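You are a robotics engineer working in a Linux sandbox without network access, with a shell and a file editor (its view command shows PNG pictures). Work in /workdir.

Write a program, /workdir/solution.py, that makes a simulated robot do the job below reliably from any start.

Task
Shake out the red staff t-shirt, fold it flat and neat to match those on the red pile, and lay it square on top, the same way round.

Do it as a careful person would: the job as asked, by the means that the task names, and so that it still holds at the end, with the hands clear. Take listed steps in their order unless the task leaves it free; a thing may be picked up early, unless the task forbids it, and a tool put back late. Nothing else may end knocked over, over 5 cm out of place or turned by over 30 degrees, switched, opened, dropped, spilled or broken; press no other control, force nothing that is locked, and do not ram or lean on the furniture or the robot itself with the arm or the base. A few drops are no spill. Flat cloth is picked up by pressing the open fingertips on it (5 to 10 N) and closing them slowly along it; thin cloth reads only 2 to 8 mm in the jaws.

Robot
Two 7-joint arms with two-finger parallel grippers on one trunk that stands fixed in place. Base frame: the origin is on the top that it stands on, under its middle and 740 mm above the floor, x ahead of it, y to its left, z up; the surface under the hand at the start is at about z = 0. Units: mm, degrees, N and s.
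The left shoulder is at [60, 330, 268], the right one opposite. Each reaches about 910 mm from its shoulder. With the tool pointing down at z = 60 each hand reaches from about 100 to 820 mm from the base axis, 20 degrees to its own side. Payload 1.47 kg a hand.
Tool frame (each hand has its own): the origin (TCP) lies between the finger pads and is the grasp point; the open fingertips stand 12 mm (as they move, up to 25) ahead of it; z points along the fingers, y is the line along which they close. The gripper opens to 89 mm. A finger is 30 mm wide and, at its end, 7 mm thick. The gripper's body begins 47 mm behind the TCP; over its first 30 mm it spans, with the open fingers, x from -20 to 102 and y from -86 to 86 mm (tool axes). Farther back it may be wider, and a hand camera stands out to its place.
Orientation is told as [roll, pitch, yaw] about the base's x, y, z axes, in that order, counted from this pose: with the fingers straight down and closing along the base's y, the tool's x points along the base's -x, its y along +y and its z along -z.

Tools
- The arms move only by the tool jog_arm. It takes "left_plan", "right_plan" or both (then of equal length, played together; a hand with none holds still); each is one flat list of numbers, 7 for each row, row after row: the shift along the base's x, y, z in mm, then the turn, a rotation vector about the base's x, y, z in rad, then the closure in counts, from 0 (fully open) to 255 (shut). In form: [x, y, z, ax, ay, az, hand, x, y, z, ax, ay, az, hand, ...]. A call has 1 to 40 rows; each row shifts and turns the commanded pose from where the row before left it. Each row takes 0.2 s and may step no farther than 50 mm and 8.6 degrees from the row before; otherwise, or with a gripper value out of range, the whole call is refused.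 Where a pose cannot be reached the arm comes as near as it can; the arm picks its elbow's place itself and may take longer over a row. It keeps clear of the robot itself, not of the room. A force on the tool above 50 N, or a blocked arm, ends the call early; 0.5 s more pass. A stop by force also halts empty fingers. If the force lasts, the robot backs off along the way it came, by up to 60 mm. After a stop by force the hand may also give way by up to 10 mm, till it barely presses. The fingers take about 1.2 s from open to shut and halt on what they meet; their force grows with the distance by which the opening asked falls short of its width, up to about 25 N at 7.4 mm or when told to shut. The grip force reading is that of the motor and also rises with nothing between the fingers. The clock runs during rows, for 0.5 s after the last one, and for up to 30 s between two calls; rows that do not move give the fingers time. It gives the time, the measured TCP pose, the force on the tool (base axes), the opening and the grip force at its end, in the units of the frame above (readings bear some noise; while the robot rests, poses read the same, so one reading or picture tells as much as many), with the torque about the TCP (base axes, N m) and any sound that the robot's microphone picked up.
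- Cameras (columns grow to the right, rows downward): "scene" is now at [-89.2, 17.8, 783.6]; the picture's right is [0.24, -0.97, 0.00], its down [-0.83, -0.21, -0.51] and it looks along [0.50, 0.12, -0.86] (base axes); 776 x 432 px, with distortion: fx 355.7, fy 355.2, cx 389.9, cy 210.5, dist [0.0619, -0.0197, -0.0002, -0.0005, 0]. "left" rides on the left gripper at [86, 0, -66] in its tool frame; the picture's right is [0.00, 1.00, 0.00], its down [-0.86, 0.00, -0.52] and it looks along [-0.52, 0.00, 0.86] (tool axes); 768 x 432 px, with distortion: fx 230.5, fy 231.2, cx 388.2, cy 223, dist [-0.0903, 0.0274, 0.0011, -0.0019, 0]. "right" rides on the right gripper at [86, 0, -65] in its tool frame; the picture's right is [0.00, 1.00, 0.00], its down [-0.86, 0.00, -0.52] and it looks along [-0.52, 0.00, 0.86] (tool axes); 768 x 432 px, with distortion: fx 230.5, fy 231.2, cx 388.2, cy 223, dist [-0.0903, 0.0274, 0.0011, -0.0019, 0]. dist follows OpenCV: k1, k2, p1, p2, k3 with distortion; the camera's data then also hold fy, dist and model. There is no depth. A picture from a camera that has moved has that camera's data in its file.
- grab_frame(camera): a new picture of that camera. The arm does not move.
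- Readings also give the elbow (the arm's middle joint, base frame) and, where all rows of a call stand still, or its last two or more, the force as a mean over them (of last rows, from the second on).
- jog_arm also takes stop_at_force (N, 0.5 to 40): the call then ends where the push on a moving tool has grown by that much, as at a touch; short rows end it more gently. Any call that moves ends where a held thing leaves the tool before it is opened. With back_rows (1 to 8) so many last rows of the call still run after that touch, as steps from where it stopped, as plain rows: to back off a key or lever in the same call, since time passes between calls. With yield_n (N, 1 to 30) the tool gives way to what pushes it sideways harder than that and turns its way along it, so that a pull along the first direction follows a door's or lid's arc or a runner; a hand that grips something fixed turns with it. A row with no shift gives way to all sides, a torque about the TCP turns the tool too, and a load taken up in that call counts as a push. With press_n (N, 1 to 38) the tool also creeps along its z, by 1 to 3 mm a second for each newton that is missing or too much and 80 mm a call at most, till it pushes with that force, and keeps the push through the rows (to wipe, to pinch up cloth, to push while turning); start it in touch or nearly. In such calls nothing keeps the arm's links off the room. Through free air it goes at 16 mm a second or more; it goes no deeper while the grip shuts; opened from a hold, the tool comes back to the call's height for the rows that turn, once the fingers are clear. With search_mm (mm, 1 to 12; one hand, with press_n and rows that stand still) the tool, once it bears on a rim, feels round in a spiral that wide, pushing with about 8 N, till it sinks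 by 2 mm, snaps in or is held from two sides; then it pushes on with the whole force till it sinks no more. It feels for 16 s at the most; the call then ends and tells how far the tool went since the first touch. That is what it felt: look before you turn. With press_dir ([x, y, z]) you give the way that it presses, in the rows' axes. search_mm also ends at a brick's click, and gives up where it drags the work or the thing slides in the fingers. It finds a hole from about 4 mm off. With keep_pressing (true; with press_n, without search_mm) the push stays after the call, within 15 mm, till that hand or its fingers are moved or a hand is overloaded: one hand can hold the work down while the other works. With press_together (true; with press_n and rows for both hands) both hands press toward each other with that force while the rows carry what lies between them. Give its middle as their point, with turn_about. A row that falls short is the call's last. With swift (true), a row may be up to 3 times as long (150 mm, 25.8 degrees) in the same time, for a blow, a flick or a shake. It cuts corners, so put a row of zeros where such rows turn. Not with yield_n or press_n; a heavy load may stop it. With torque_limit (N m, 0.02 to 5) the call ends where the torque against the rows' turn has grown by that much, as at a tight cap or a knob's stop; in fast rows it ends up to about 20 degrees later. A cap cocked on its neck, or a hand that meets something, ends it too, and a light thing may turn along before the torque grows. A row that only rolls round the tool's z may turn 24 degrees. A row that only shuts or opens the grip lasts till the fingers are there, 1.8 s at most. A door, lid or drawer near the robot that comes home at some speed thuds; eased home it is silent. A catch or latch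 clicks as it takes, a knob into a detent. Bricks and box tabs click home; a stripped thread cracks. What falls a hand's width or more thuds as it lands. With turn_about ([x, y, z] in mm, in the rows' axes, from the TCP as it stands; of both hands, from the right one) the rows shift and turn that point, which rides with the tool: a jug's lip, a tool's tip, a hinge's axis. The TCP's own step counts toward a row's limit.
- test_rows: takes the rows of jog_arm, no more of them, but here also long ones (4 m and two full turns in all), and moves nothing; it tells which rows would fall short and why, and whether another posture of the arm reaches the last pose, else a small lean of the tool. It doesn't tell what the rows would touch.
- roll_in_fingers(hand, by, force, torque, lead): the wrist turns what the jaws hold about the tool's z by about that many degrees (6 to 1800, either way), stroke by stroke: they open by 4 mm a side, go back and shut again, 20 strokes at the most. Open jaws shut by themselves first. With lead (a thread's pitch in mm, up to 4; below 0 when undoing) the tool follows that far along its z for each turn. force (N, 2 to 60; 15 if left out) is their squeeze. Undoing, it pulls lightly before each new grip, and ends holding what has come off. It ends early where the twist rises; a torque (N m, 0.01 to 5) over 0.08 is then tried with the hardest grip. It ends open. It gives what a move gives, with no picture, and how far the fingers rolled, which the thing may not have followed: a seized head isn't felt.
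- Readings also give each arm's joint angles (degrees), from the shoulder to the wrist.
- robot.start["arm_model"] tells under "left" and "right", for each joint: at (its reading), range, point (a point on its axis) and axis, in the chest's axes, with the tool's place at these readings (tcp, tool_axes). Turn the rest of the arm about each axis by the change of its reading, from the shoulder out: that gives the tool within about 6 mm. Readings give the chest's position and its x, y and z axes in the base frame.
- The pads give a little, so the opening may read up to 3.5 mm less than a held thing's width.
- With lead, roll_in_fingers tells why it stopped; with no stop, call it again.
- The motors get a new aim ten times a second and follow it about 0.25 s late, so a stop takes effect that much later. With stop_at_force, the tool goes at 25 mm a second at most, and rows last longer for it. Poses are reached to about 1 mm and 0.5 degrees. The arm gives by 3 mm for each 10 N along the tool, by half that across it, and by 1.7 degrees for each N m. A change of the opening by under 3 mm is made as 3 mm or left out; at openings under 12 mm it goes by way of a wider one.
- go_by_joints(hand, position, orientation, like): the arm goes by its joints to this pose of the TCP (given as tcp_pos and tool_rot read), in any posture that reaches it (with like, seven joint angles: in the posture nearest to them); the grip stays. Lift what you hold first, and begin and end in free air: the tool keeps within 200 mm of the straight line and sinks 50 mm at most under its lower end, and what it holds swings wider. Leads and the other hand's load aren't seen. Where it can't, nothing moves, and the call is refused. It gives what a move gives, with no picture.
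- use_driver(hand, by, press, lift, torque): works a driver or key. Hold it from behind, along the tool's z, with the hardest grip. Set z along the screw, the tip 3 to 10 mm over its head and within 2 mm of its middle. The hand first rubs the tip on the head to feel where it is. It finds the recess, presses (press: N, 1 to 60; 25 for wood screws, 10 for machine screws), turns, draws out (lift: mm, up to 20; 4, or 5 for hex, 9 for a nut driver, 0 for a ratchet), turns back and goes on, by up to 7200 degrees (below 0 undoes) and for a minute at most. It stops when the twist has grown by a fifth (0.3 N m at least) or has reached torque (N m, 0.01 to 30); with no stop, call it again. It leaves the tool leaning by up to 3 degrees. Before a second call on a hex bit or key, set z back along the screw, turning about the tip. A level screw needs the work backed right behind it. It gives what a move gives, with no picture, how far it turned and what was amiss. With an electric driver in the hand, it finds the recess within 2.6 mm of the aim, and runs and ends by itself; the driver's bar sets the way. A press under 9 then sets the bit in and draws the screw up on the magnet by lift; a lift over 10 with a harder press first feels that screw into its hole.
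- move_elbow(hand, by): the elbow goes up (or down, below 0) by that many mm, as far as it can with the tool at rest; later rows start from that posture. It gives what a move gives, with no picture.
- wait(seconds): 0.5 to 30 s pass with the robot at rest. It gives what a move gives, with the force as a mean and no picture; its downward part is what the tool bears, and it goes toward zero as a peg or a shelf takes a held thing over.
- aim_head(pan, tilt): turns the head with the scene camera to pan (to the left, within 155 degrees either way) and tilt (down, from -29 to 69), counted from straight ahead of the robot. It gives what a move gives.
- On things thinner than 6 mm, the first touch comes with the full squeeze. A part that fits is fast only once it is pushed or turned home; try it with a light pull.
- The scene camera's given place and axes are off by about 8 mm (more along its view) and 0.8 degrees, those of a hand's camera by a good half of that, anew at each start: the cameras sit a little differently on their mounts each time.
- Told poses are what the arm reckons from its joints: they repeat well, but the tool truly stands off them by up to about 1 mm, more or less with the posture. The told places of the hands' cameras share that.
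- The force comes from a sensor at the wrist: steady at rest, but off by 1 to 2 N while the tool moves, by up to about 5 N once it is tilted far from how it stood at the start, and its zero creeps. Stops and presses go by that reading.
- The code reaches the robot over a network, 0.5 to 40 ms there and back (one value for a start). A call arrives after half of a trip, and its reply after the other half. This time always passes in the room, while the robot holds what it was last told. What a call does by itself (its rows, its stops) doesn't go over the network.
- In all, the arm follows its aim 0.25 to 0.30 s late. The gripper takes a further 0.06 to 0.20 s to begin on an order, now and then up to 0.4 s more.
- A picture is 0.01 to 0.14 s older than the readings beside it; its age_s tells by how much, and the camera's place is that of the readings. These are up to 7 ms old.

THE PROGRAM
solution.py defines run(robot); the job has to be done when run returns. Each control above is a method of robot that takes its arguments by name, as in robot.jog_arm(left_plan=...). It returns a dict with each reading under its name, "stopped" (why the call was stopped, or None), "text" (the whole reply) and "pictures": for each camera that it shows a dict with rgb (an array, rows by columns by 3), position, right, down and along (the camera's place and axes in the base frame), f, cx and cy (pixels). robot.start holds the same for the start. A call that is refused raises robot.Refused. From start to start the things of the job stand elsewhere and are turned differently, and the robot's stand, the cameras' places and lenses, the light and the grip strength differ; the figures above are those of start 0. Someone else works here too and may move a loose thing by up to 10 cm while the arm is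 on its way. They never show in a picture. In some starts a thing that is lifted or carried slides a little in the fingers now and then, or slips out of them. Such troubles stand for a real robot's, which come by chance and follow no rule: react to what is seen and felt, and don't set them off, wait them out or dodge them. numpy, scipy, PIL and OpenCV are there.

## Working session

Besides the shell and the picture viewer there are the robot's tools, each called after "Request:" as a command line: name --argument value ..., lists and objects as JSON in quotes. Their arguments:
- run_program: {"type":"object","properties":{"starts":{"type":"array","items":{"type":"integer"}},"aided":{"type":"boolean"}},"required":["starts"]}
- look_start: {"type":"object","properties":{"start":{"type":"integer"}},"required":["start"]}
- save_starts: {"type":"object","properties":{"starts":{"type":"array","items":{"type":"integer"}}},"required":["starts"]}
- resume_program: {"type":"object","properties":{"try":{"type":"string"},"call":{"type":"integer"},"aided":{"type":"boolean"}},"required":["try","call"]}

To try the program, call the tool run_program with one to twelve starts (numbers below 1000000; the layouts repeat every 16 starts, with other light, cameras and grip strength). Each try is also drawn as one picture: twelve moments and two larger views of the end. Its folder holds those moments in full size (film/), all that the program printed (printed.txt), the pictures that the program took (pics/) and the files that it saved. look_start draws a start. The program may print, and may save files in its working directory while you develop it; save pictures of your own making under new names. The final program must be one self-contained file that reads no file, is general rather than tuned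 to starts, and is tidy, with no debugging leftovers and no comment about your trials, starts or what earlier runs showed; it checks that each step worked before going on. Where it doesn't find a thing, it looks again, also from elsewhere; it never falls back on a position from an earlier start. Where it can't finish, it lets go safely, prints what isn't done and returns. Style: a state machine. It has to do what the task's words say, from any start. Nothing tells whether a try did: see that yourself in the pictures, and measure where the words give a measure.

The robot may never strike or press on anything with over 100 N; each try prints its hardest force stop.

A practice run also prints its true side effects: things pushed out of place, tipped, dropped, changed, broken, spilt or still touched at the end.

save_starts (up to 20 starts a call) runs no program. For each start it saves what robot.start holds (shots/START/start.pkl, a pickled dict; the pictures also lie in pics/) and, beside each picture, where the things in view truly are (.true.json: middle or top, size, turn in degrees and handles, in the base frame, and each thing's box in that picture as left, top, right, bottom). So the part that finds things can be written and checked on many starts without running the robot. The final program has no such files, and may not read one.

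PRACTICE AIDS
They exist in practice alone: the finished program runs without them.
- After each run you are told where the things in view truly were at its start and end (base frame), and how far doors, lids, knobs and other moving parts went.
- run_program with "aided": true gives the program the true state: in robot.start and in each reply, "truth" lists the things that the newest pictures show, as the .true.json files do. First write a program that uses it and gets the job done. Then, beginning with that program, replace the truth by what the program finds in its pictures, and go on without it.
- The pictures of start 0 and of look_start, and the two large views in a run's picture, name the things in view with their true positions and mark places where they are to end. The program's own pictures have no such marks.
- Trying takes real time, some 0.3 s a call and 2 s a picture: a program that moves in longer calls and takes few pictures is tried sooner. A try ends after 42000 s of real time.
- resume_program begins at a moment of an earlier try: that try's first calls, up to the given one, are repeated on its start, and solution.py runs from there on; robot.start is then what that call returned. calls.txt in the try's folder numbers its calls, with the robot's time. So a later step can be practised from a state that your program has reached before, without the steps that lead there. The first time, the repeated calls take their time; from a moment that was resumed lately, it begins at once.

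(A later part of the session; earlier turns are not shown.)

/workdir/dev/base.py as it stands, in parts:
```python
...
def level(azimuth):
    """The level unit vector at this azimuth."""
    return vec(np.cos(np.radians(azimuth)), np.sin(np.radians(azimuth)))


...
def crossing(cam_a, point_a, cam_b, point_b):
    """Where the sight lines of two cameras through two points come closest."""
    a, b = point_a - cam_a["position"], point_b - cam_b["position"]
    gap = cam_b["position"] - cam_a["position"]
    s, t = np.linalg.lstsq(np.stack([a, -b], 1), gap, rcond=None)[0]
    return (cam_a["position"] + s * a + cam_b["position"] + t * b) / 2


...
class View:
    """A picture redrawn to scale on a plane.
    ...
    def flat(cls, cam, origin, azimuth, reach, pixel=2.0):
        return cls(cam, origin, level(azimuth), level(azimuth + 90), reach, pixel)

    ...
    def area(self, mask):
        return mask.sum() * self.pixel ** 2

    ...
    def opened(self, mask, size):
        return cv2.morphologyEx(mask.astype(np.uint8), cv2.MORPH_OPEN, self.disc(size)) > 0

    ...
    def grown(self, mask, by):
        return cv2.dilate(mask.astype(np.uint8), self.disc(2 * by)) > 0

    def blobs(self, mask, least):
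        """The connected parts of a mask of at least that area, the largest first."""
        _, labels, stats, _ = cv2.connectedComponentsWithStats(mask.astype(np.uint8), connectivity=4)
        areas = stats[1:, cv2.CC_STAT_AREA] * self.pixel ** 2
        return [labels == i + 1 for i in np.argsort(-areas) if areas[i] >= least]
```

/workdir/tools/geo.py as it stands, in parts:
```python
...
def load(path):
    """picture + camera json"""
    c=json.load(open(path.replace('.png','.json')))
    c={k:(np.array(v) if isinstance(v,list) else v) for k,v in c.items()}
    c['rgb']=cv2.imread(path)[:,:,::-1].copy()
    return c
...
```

View /workdir/viz/a.jpg

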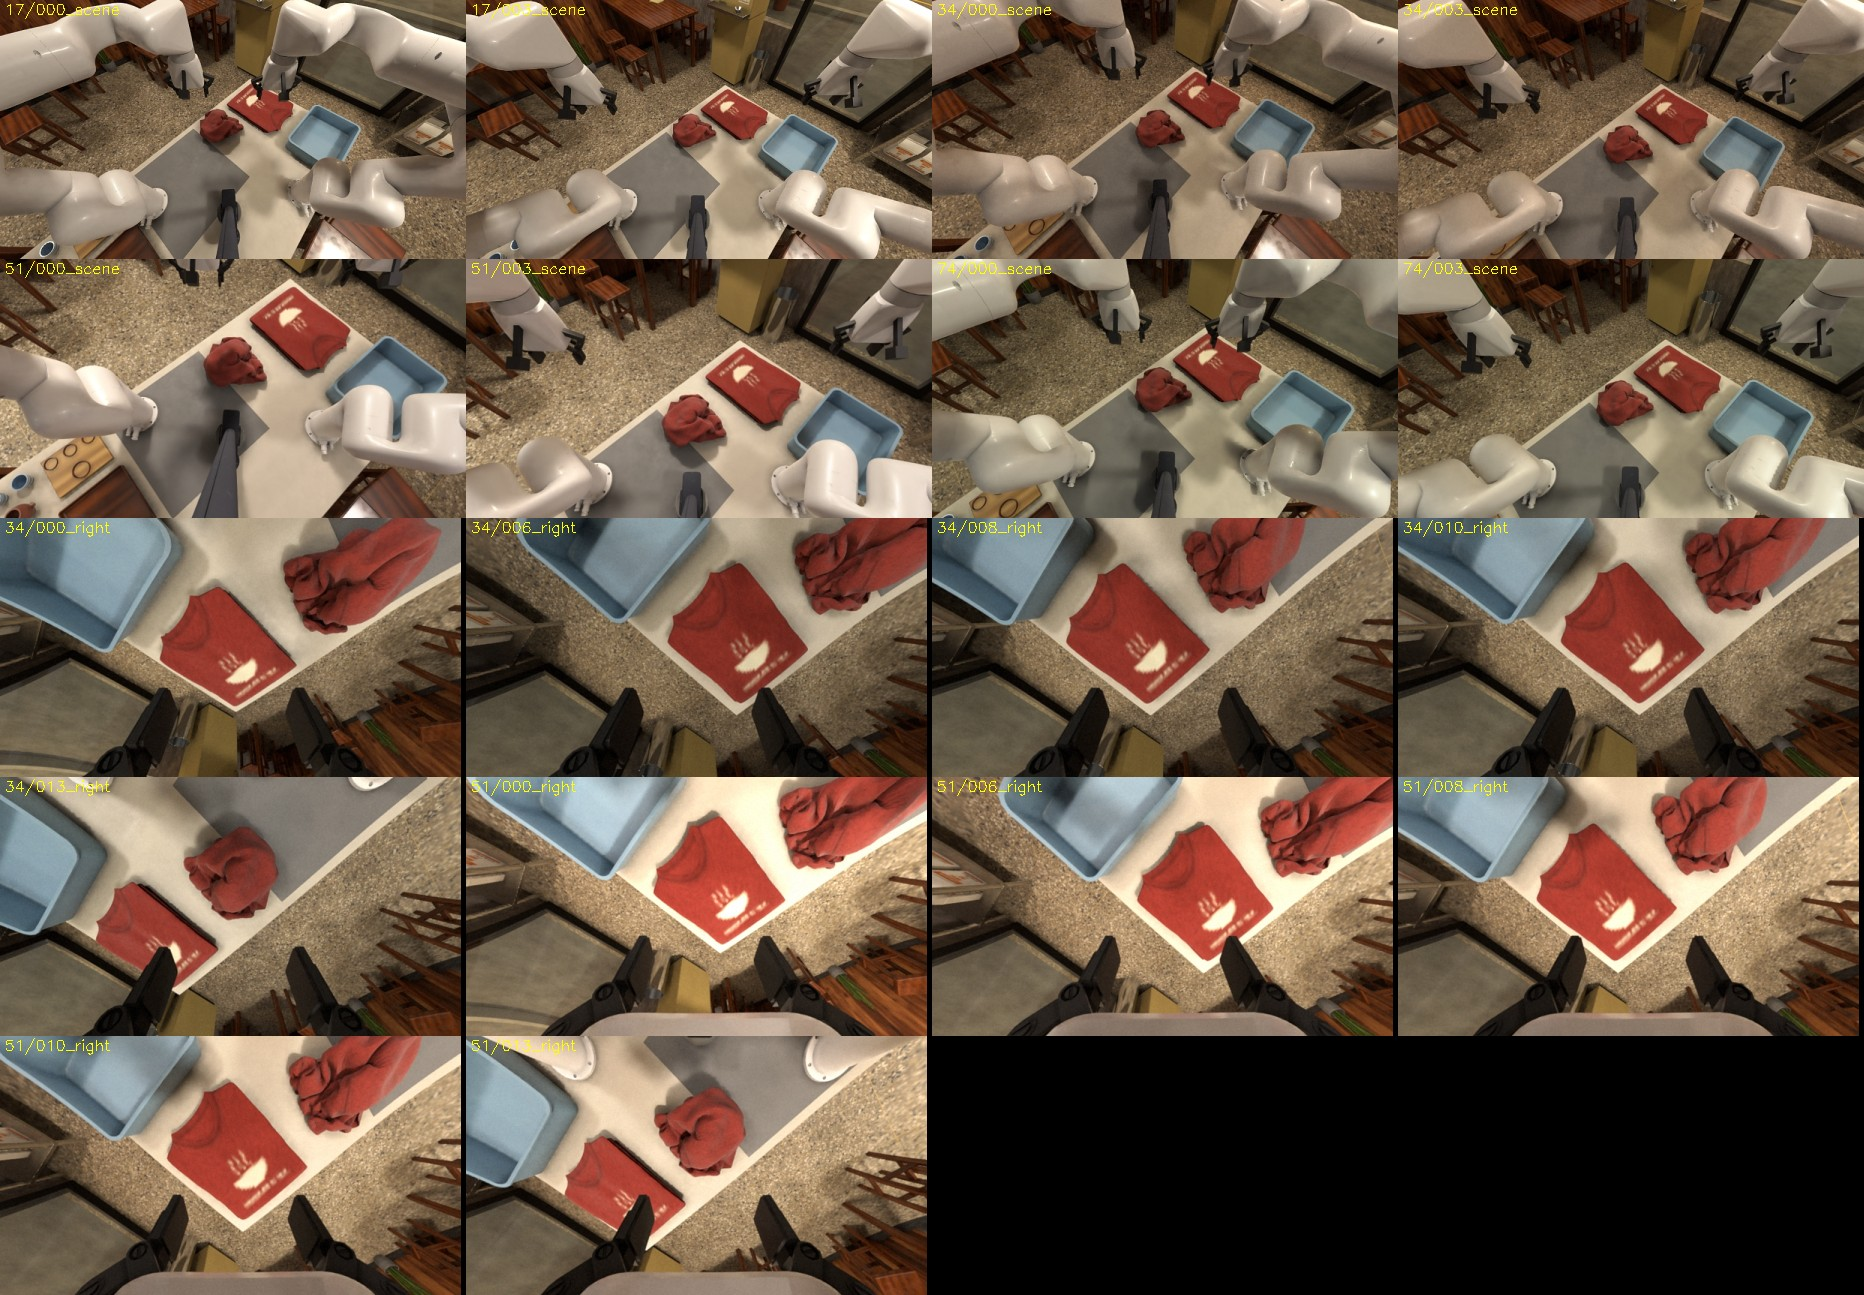

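```bash
cd /workdir; cat > dev/see.py <<'EOF'


def filled(mask):
    """The mask with its holes shut."""
    outlines, _ = cv2.findContours(mask.astype(np.uint8), cv2.RETR_EXTERNAL, cv2.CHAIN_APPROX_NONE)
    return cv2.drawContours(np.zeros(mask.shape, np.uint8), outlines, -1, 1, cv2.FILLED) > 0


def cloth_of(view):
    """Red cloth, with its print."""
    red = view.opened(view.red, 6)
    holes = filled(red) & ~red
    for hole in view.blobs(holes, 12000):
        holes &= ~hole
    return red | holes


def ink_of(view):
    """The pale print that red cloth encloses."""
    cloth = cloth_of(view)
    if not (cloth & view.red).any():
        return cloth
    green = view.rgb[..., 1]
    dark = np.median(green[cloth & view.red])
    inside = cloth & ~view.red
    if not inside.any():
        return inside
    pale = np.percentile(green[inside], 90)
    return inside & (green > max((dark + pale) / 2, 1.5 * dark))


def logos_in(view):
    """The solid parts of prints, the largest first."""
    return view.blobs(view.opened(ink_of(view), 14), 1500)


@dataclass
class Pile:
    """The top shirt of the pile: the middle of its top, and where its collar points."""
    centre: np.ndarray
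    azimuth: float
    length: float
    width: float
    logo: np.ndarray

    def at(self, along, across, up=0.0):
        """A point counted toward the collar, toward the left hand's side, and upward."""
        return self.centre + along * level(self.azimuth) + across * level(self.azimuth - 90) + up * UP

    def covers(self, points, margin):
        d = points - self.centre
        return ((np.abs(d @ level(self.azimuth)) < self.length / 2 + margin)
                & (np.abs(d @ level(self.azimuth + 90)) < self.width / 2 + margin))


def find_logo(cam, near, reach):
    """The middle of the largest print on the level plane through `near`."""
    view = View.flat(cam, near, 0, (reach, reach), 2.0)
    logos = logos_in(view)
    return view.centre(logos[0]) if logos else None


def find_pile(cam, logo):
    """The folded shirt that bears this print, from a picture taken above it."""
    view = View.flat(cam, logo, 0, (340, 340), 1.5)
    middle = (view.s.shape[0] // 2, view.s.shape[1] // 2)
    shirt = [b for b in view.blobs(view.opened(cloth_of(view), 30), 30000) if b[middle]]
    if not shirt:
        return None
    shirt = view.grown(shirt[0], 12) & cloth_of(view)
    (x, y), sides, turn = cv2.minAreaRect(view.points[shirt][:, :2].astype(np.float32))
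    length, width = max(sides), min(sides)
    if view.area(shirt) < 0.85 * length * width:
        return None
    centre = vec(x, y, logo[2])
    azimuth = turn if sides[0] > sides[1] else turn + 90
    if (view.centre(shirt) - centre) @ level(azimuth) > 0:      # the collar end is cut away
        azimuth += 180
    return Pile(centre, azimuth % 360, length, width, logo)


def hidden_by(pile, cam, view, margin):
    """The part of a view that the pile takes up."""
    hidden = np.zeros(view.red.shape, bool)
    sight = view.points - cam["position"]
    for z in np.linspace(0, pile.centre[2], 4):
        reach = (z - cam["position"][2]) / sight[..., 2:]
        hidden |= pile.covers(cam["position"] + reach * sight, margin)
    return hidden


def loose_cloth(cam, view, pile, least):
    """The largest piece of red cloth in a view, apart from the pile."""
    cloth = cloth_of(view) & ~hidden_by(pile, cam, view, 20)
    pieces = view.blobs(cloth, least)
    return pieces[0] if pieces else None
EOF
cat > dev/mk.py <<'EOF'
# joins the parts
import sys
parts=sys.argv[1:] or ['base','see']
open('/workdir/dev/core.py','w').write(''.join(open(f'/workdir/dev/{p}.py').read() for p in parts))
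EOF
python dev/mk.py; cat > dev/t1.py <<'EOF'
import sys,glob,json; sys.path[:0]=['/workdir/dev','/workdir/tools']
from core import *; from geo import load
import time
TR={2:(538,-265),3:(467,-265),9:(467,-265),10:(503,-229),1:(574,-229),12:(574,-229)}
for d in sorted(glob.glob('runs/011_*')):
    s=int(d.split('start')[1]); t0=time.time()
    sc=load(sorted(glob.glob(d+'/pics/*scene.png'))[1])
    lg=find_logo(sc,vec(450,0,30),450)
    R=[load(f) for f in sorted(glob.glob(d+'/pics/*right.png'))[1:]]
    if not R: print(s,lg); continue
    a,b=find_logo(R[0],lg,150),find_logo(R[1],lg,150)
    p=crossing(R[0],a,R[1],b)
    out=[find_pile(c,find_logo(c,p,150)) for c in R[:3]]
    print(s,'scene',lg.round(),'stereo',p.round(1),'true',(vec(*TR[s%16])+10*level(226)).round())
    for o in out: print('   ',o.centre.round(1),round(o.azimuth,1),round(o.length),round(o.width), ((o.logo-o.centre)@level(o.azimuth)).round(1))
    for c in (sc,R[3]):
        v=View.flat(c,vec(400,0,55),0,(330,450),3); h=loose_cloth(c,v,out[2],8000); print('   heap',v.centre(h).round(),v.area(h))
    print(time.time()-t0)
EOF
python dev/t1.py
```

```text
108 None
17 NoneTraceback (most recent call last):
  File "/workdir/dev/t1.py", line 11, in <module>
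    a,b=find_logo(R[0],lg,150),find_logo(R[1],lg,150)
        ~~~~~~~~~^^^^^^^^^^^^^
  File "/workdir/dev/core.py", line 174, in find_logo
    view = View.flat(cam, near, 0, (reach, reach), 2.0)
  File "/workdir/dev/core.py", line 88, in flat
    return cls(cam, origin, level(azimuth), level(azimuth + 90), reach, pixel)
  File "/workdir/dev/core.py", line 77, in __init__
    self.points = self.point(self.s[..., None], self.t[..., None])
                  ~~~~~~~~~~^^^^^^^^^^^^^^^^^^^^^^^^^^^^^^^^^^^^^^
  File "/workdir/dev/core.py", line 91, in point
    return self.origin + s * self.ahead + t * self.aside
           ~~~~~~~~~~~~^~~~~~~~~~~~~~~~
TypeError: unsupported operand type(s) for +: 'NoneType' and 'float'
```

```bash
cd /workdir; cat > dev/t2.py <<'EOF'
import sys,glob,json; sys.path[:0]=['/workdir/dev','/workdir/tools']
from core import *; from geo import load
ims=[]
for d in sorted(glob.glob('runs/011_*')):
    sc=load(sorted(glob.glob(d+'/pics/*scene.png'))[1])
    v=View.flat(sc,vec(450,-100,30),0,(300,350),2)
    a=v.rgb[...,::-1].clip(0,255).astype(np.uint8)
    m=np.stack([ink_of(v)*255,cloth_of(v)*120,v.red*255],-1).astype(np.uint8)
    ims.append(np.vstack([a[::-1,::-1],m[::-1,::-1]]))
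cv2.imwrite('viz/a.jpg',np.hstack(ims))
EOF
python dev/t2.py
```

```text
(no output)
```

View /workdir/viz/a.jpg

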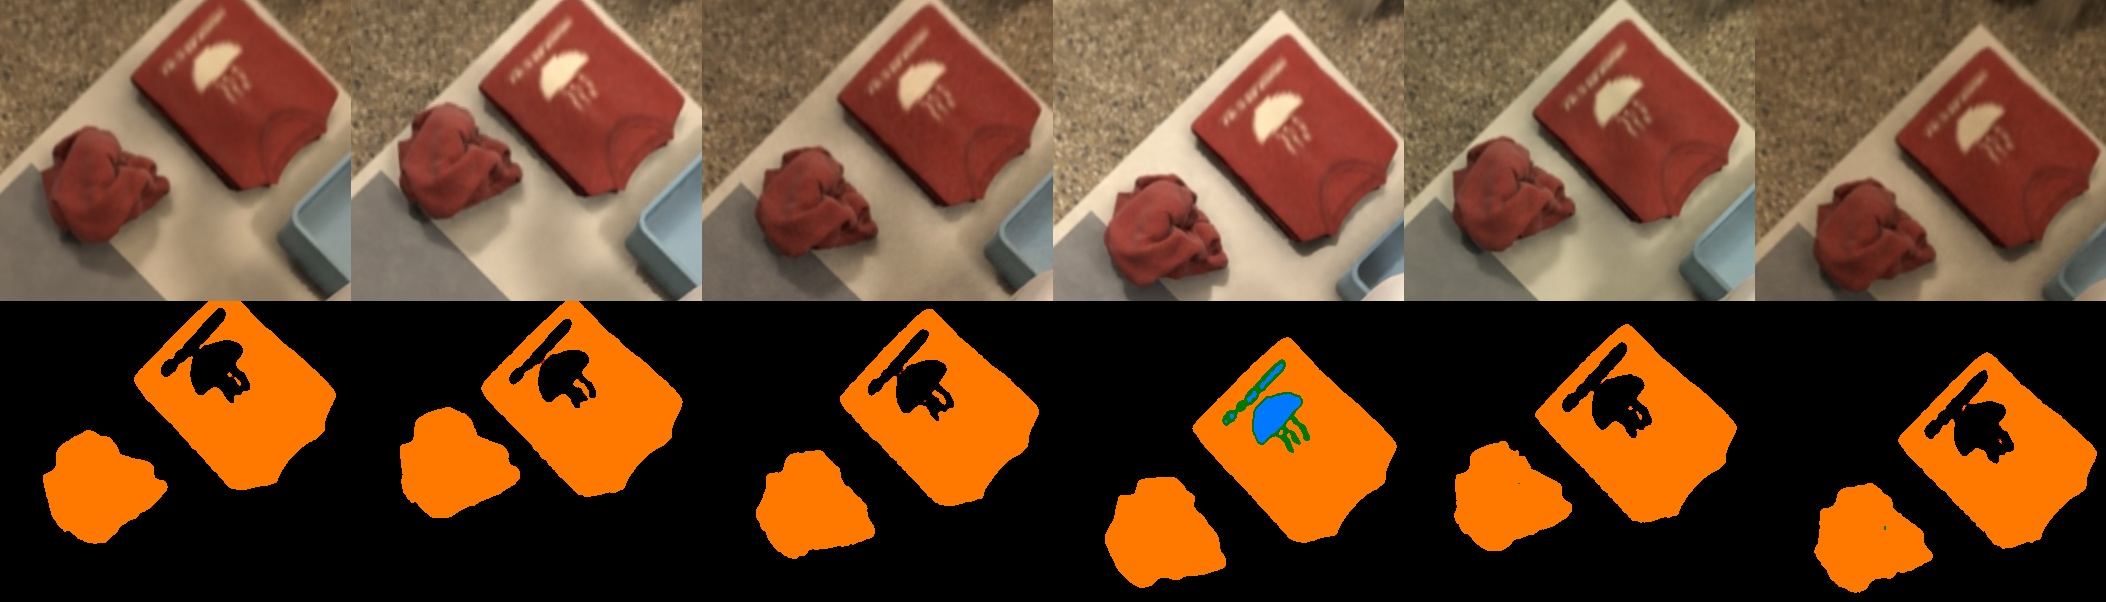

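```bash
cd /workdir; sed -i 's/view.blobs(holes, 12000)/view.blobs(holes, 26000)/' dev/see.py; python dev/mk.py; python dev/t1.py
```

```text
108 [ 624.73453406 -176.14408771   30.        ]
17 [ 608.07014682 -168.46329527   30.        ]
34 scene [ 587. -182.   30.] stereo [ 590.3 -210.7   38. ] true [ 531. -272.    0.]
    [ 536.  -264.6   38. ] 226.4 354 279 -76.4
    [ 538.1 -262.9   38. ] 227.0 350 278 -74.0
    [ 536.9 -265.7   38. ] 226.3 352 277 -76.0
   heap [324.  31.  55.] 32148
   heap [329.  10.  55.] 35937
0.26767683029174805
51 scene [ 523. -191.   30.] stereo [ 519.9 -204.2   28. ] true [ 460. -272.    0.]
    [ 465.8 -258.8   28. ] 46.2 353 277 76.8
    [ 468.4 -256.9   28. ] 226.0 349 276 -73.8
    [ 467.5 -258.1   28. ] 226.5 350 276 -74.9
   heap [271.  32.  55.] 34632
   heap [267.  18.  55.] 33678
0.24232172966003418
74 scene [ 556. -171.   30.] stereo [ 556.  -178.    36.9] true [ 496. -236.    0.]
    [ 502.4 -232.8   36.9] 225.9 351 276 -77.2
    [ 503.2 -230.9   36.9] 226.3 349 278 -74.3
    [ 502.6 -232.9   36.9] 226.2 350 277 -75.4
   heap [341.  46.  55.] 31671
   heap [342.  40.  55.] 35109
0.2547149658203125Traceback (most recent call last):
  File "/workdir/dev/t1.py", line 12, in <module>
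    p=crossing(R[0],a,R[1],b)
  File "/workdir/dev/core.py", line 59, in crossing
    a, b = point_a - cam_a["position"], point_b - cam_b["position"]
           ~~~~~~~~^~~~~~~~~~~~~~~~~~~
TypeError: unsupported operand type(s) for -: 'NoneType' and 'float'
```

```bash
cd /workdir; cat > dev/t2.py <<'EOF'
import sys,glob,json; sys.path[:0]=['/workdir/dev','/workdir/tools']
from core import *; from geo import load
ims=[]
TR={2:(538,-265),3:(467,-265),9:(467,-265),10:(503,-229),1:(574,-229),12:(574,-229)}
for s in (34,51,74,89):
    d=f'runs/011_start{s}'
    sc=load(sorted(glob.glob(d+'/pics/*right.png'))[3])
    v=View.flat(sc,vec(*TR[s%16],39),226,(230,200),1)
    a=v.rgb[...,::-1].clip(0,255).astype(np.uint8).copy()
    m=np.stack([ink_of(v)*255,cloth_of(v)*120,v.red*255],-1).astype(np.uint8)
    for im in (a,m):
        cv2.rectangle(im,(200-143,230-186),(200+143,230+186),(0,255,0),1)
        cv2.rectangle(im,(200-128,230-167),(200+128,230+167),(255,255,0),1)
    ims.append(np.vstack([a[::-1,::-1],m[::-1,::-1]]))
cv2.imwrite('viz/a.jpg',np.hstack(ims))
EOF
python dev/t2.py
```

```text
(no output)
```

View /workdir/viz/a.jpg

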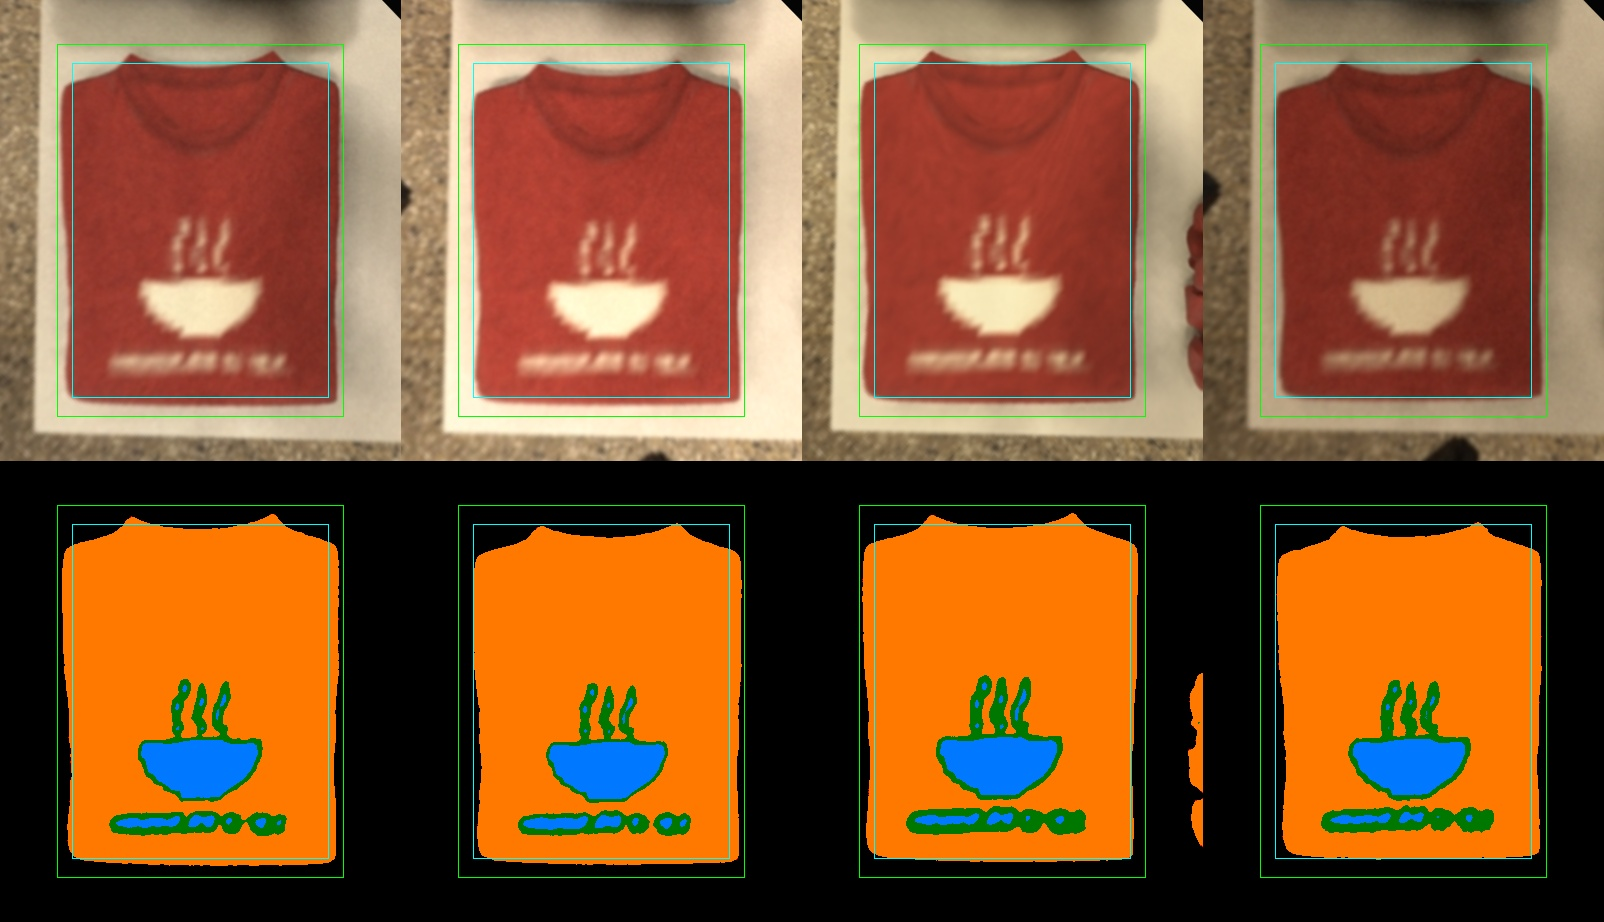

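```bash
cd /workdir
python - <<'EOF'
import re
s=open('/workdir/dev/see.py').read()
s=s.replace("""    if (view.centre(shirt) - centre) @ level(azimuth) > 0:      # the collar end is cut away
        azimuth += 180
""","""    along = (view.points[shirt] - centre) @ level(azimuth)
    if (along > length / 2 - 20).sum() > (along < 20 - length / 2).sum():
        azimuth += 180                                          # the collar end is cut away
""")
open('/workdir/dev/see.py','w').write(s)
EOF
python dev/mk.py; cat > dev/t2.py <<'EOF'
import sys,glob,json; sys.path[:0]=['/workdir/dev','/workdir/tools']
from core import *; from geo import load
ims=[]
d='runs/011_start89'
for f in sorted(glob.glob(d+'/pics/*right.png'))[1:4]+sorted(glob.glob(d+'/pics/*scene.png'))[1:]:
    sc=load(f)
    v=View.flat(sc,vec(450,0,30),0,(450,450),2); print([(v.centre(b).round(),v.area(b)) for b in logos_in(v)])
    a=v.rgb[...,::-1].clip(0,255).astype(np.uint8).copy()
    m=np.stack([ink_of(v)*255,cloth_of(v)*120,v.red*255],-1).astype(np.uint8)
    ims.append(np.vstack([a[::-1,::-1],m[::-1,::-1]]))
cv2.imwrite('viz/a.jpg',np.hstack(ims))
EOF
python dev/t2.py
```

```text
[]
[(array([ 517., -205.,   30.]), np.int64(4984))]
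[(array([ 517., -207.,   30.]), np.int64(4920))]
[(array([ 503., -192.,   30.]), np.int64(4964))]
```

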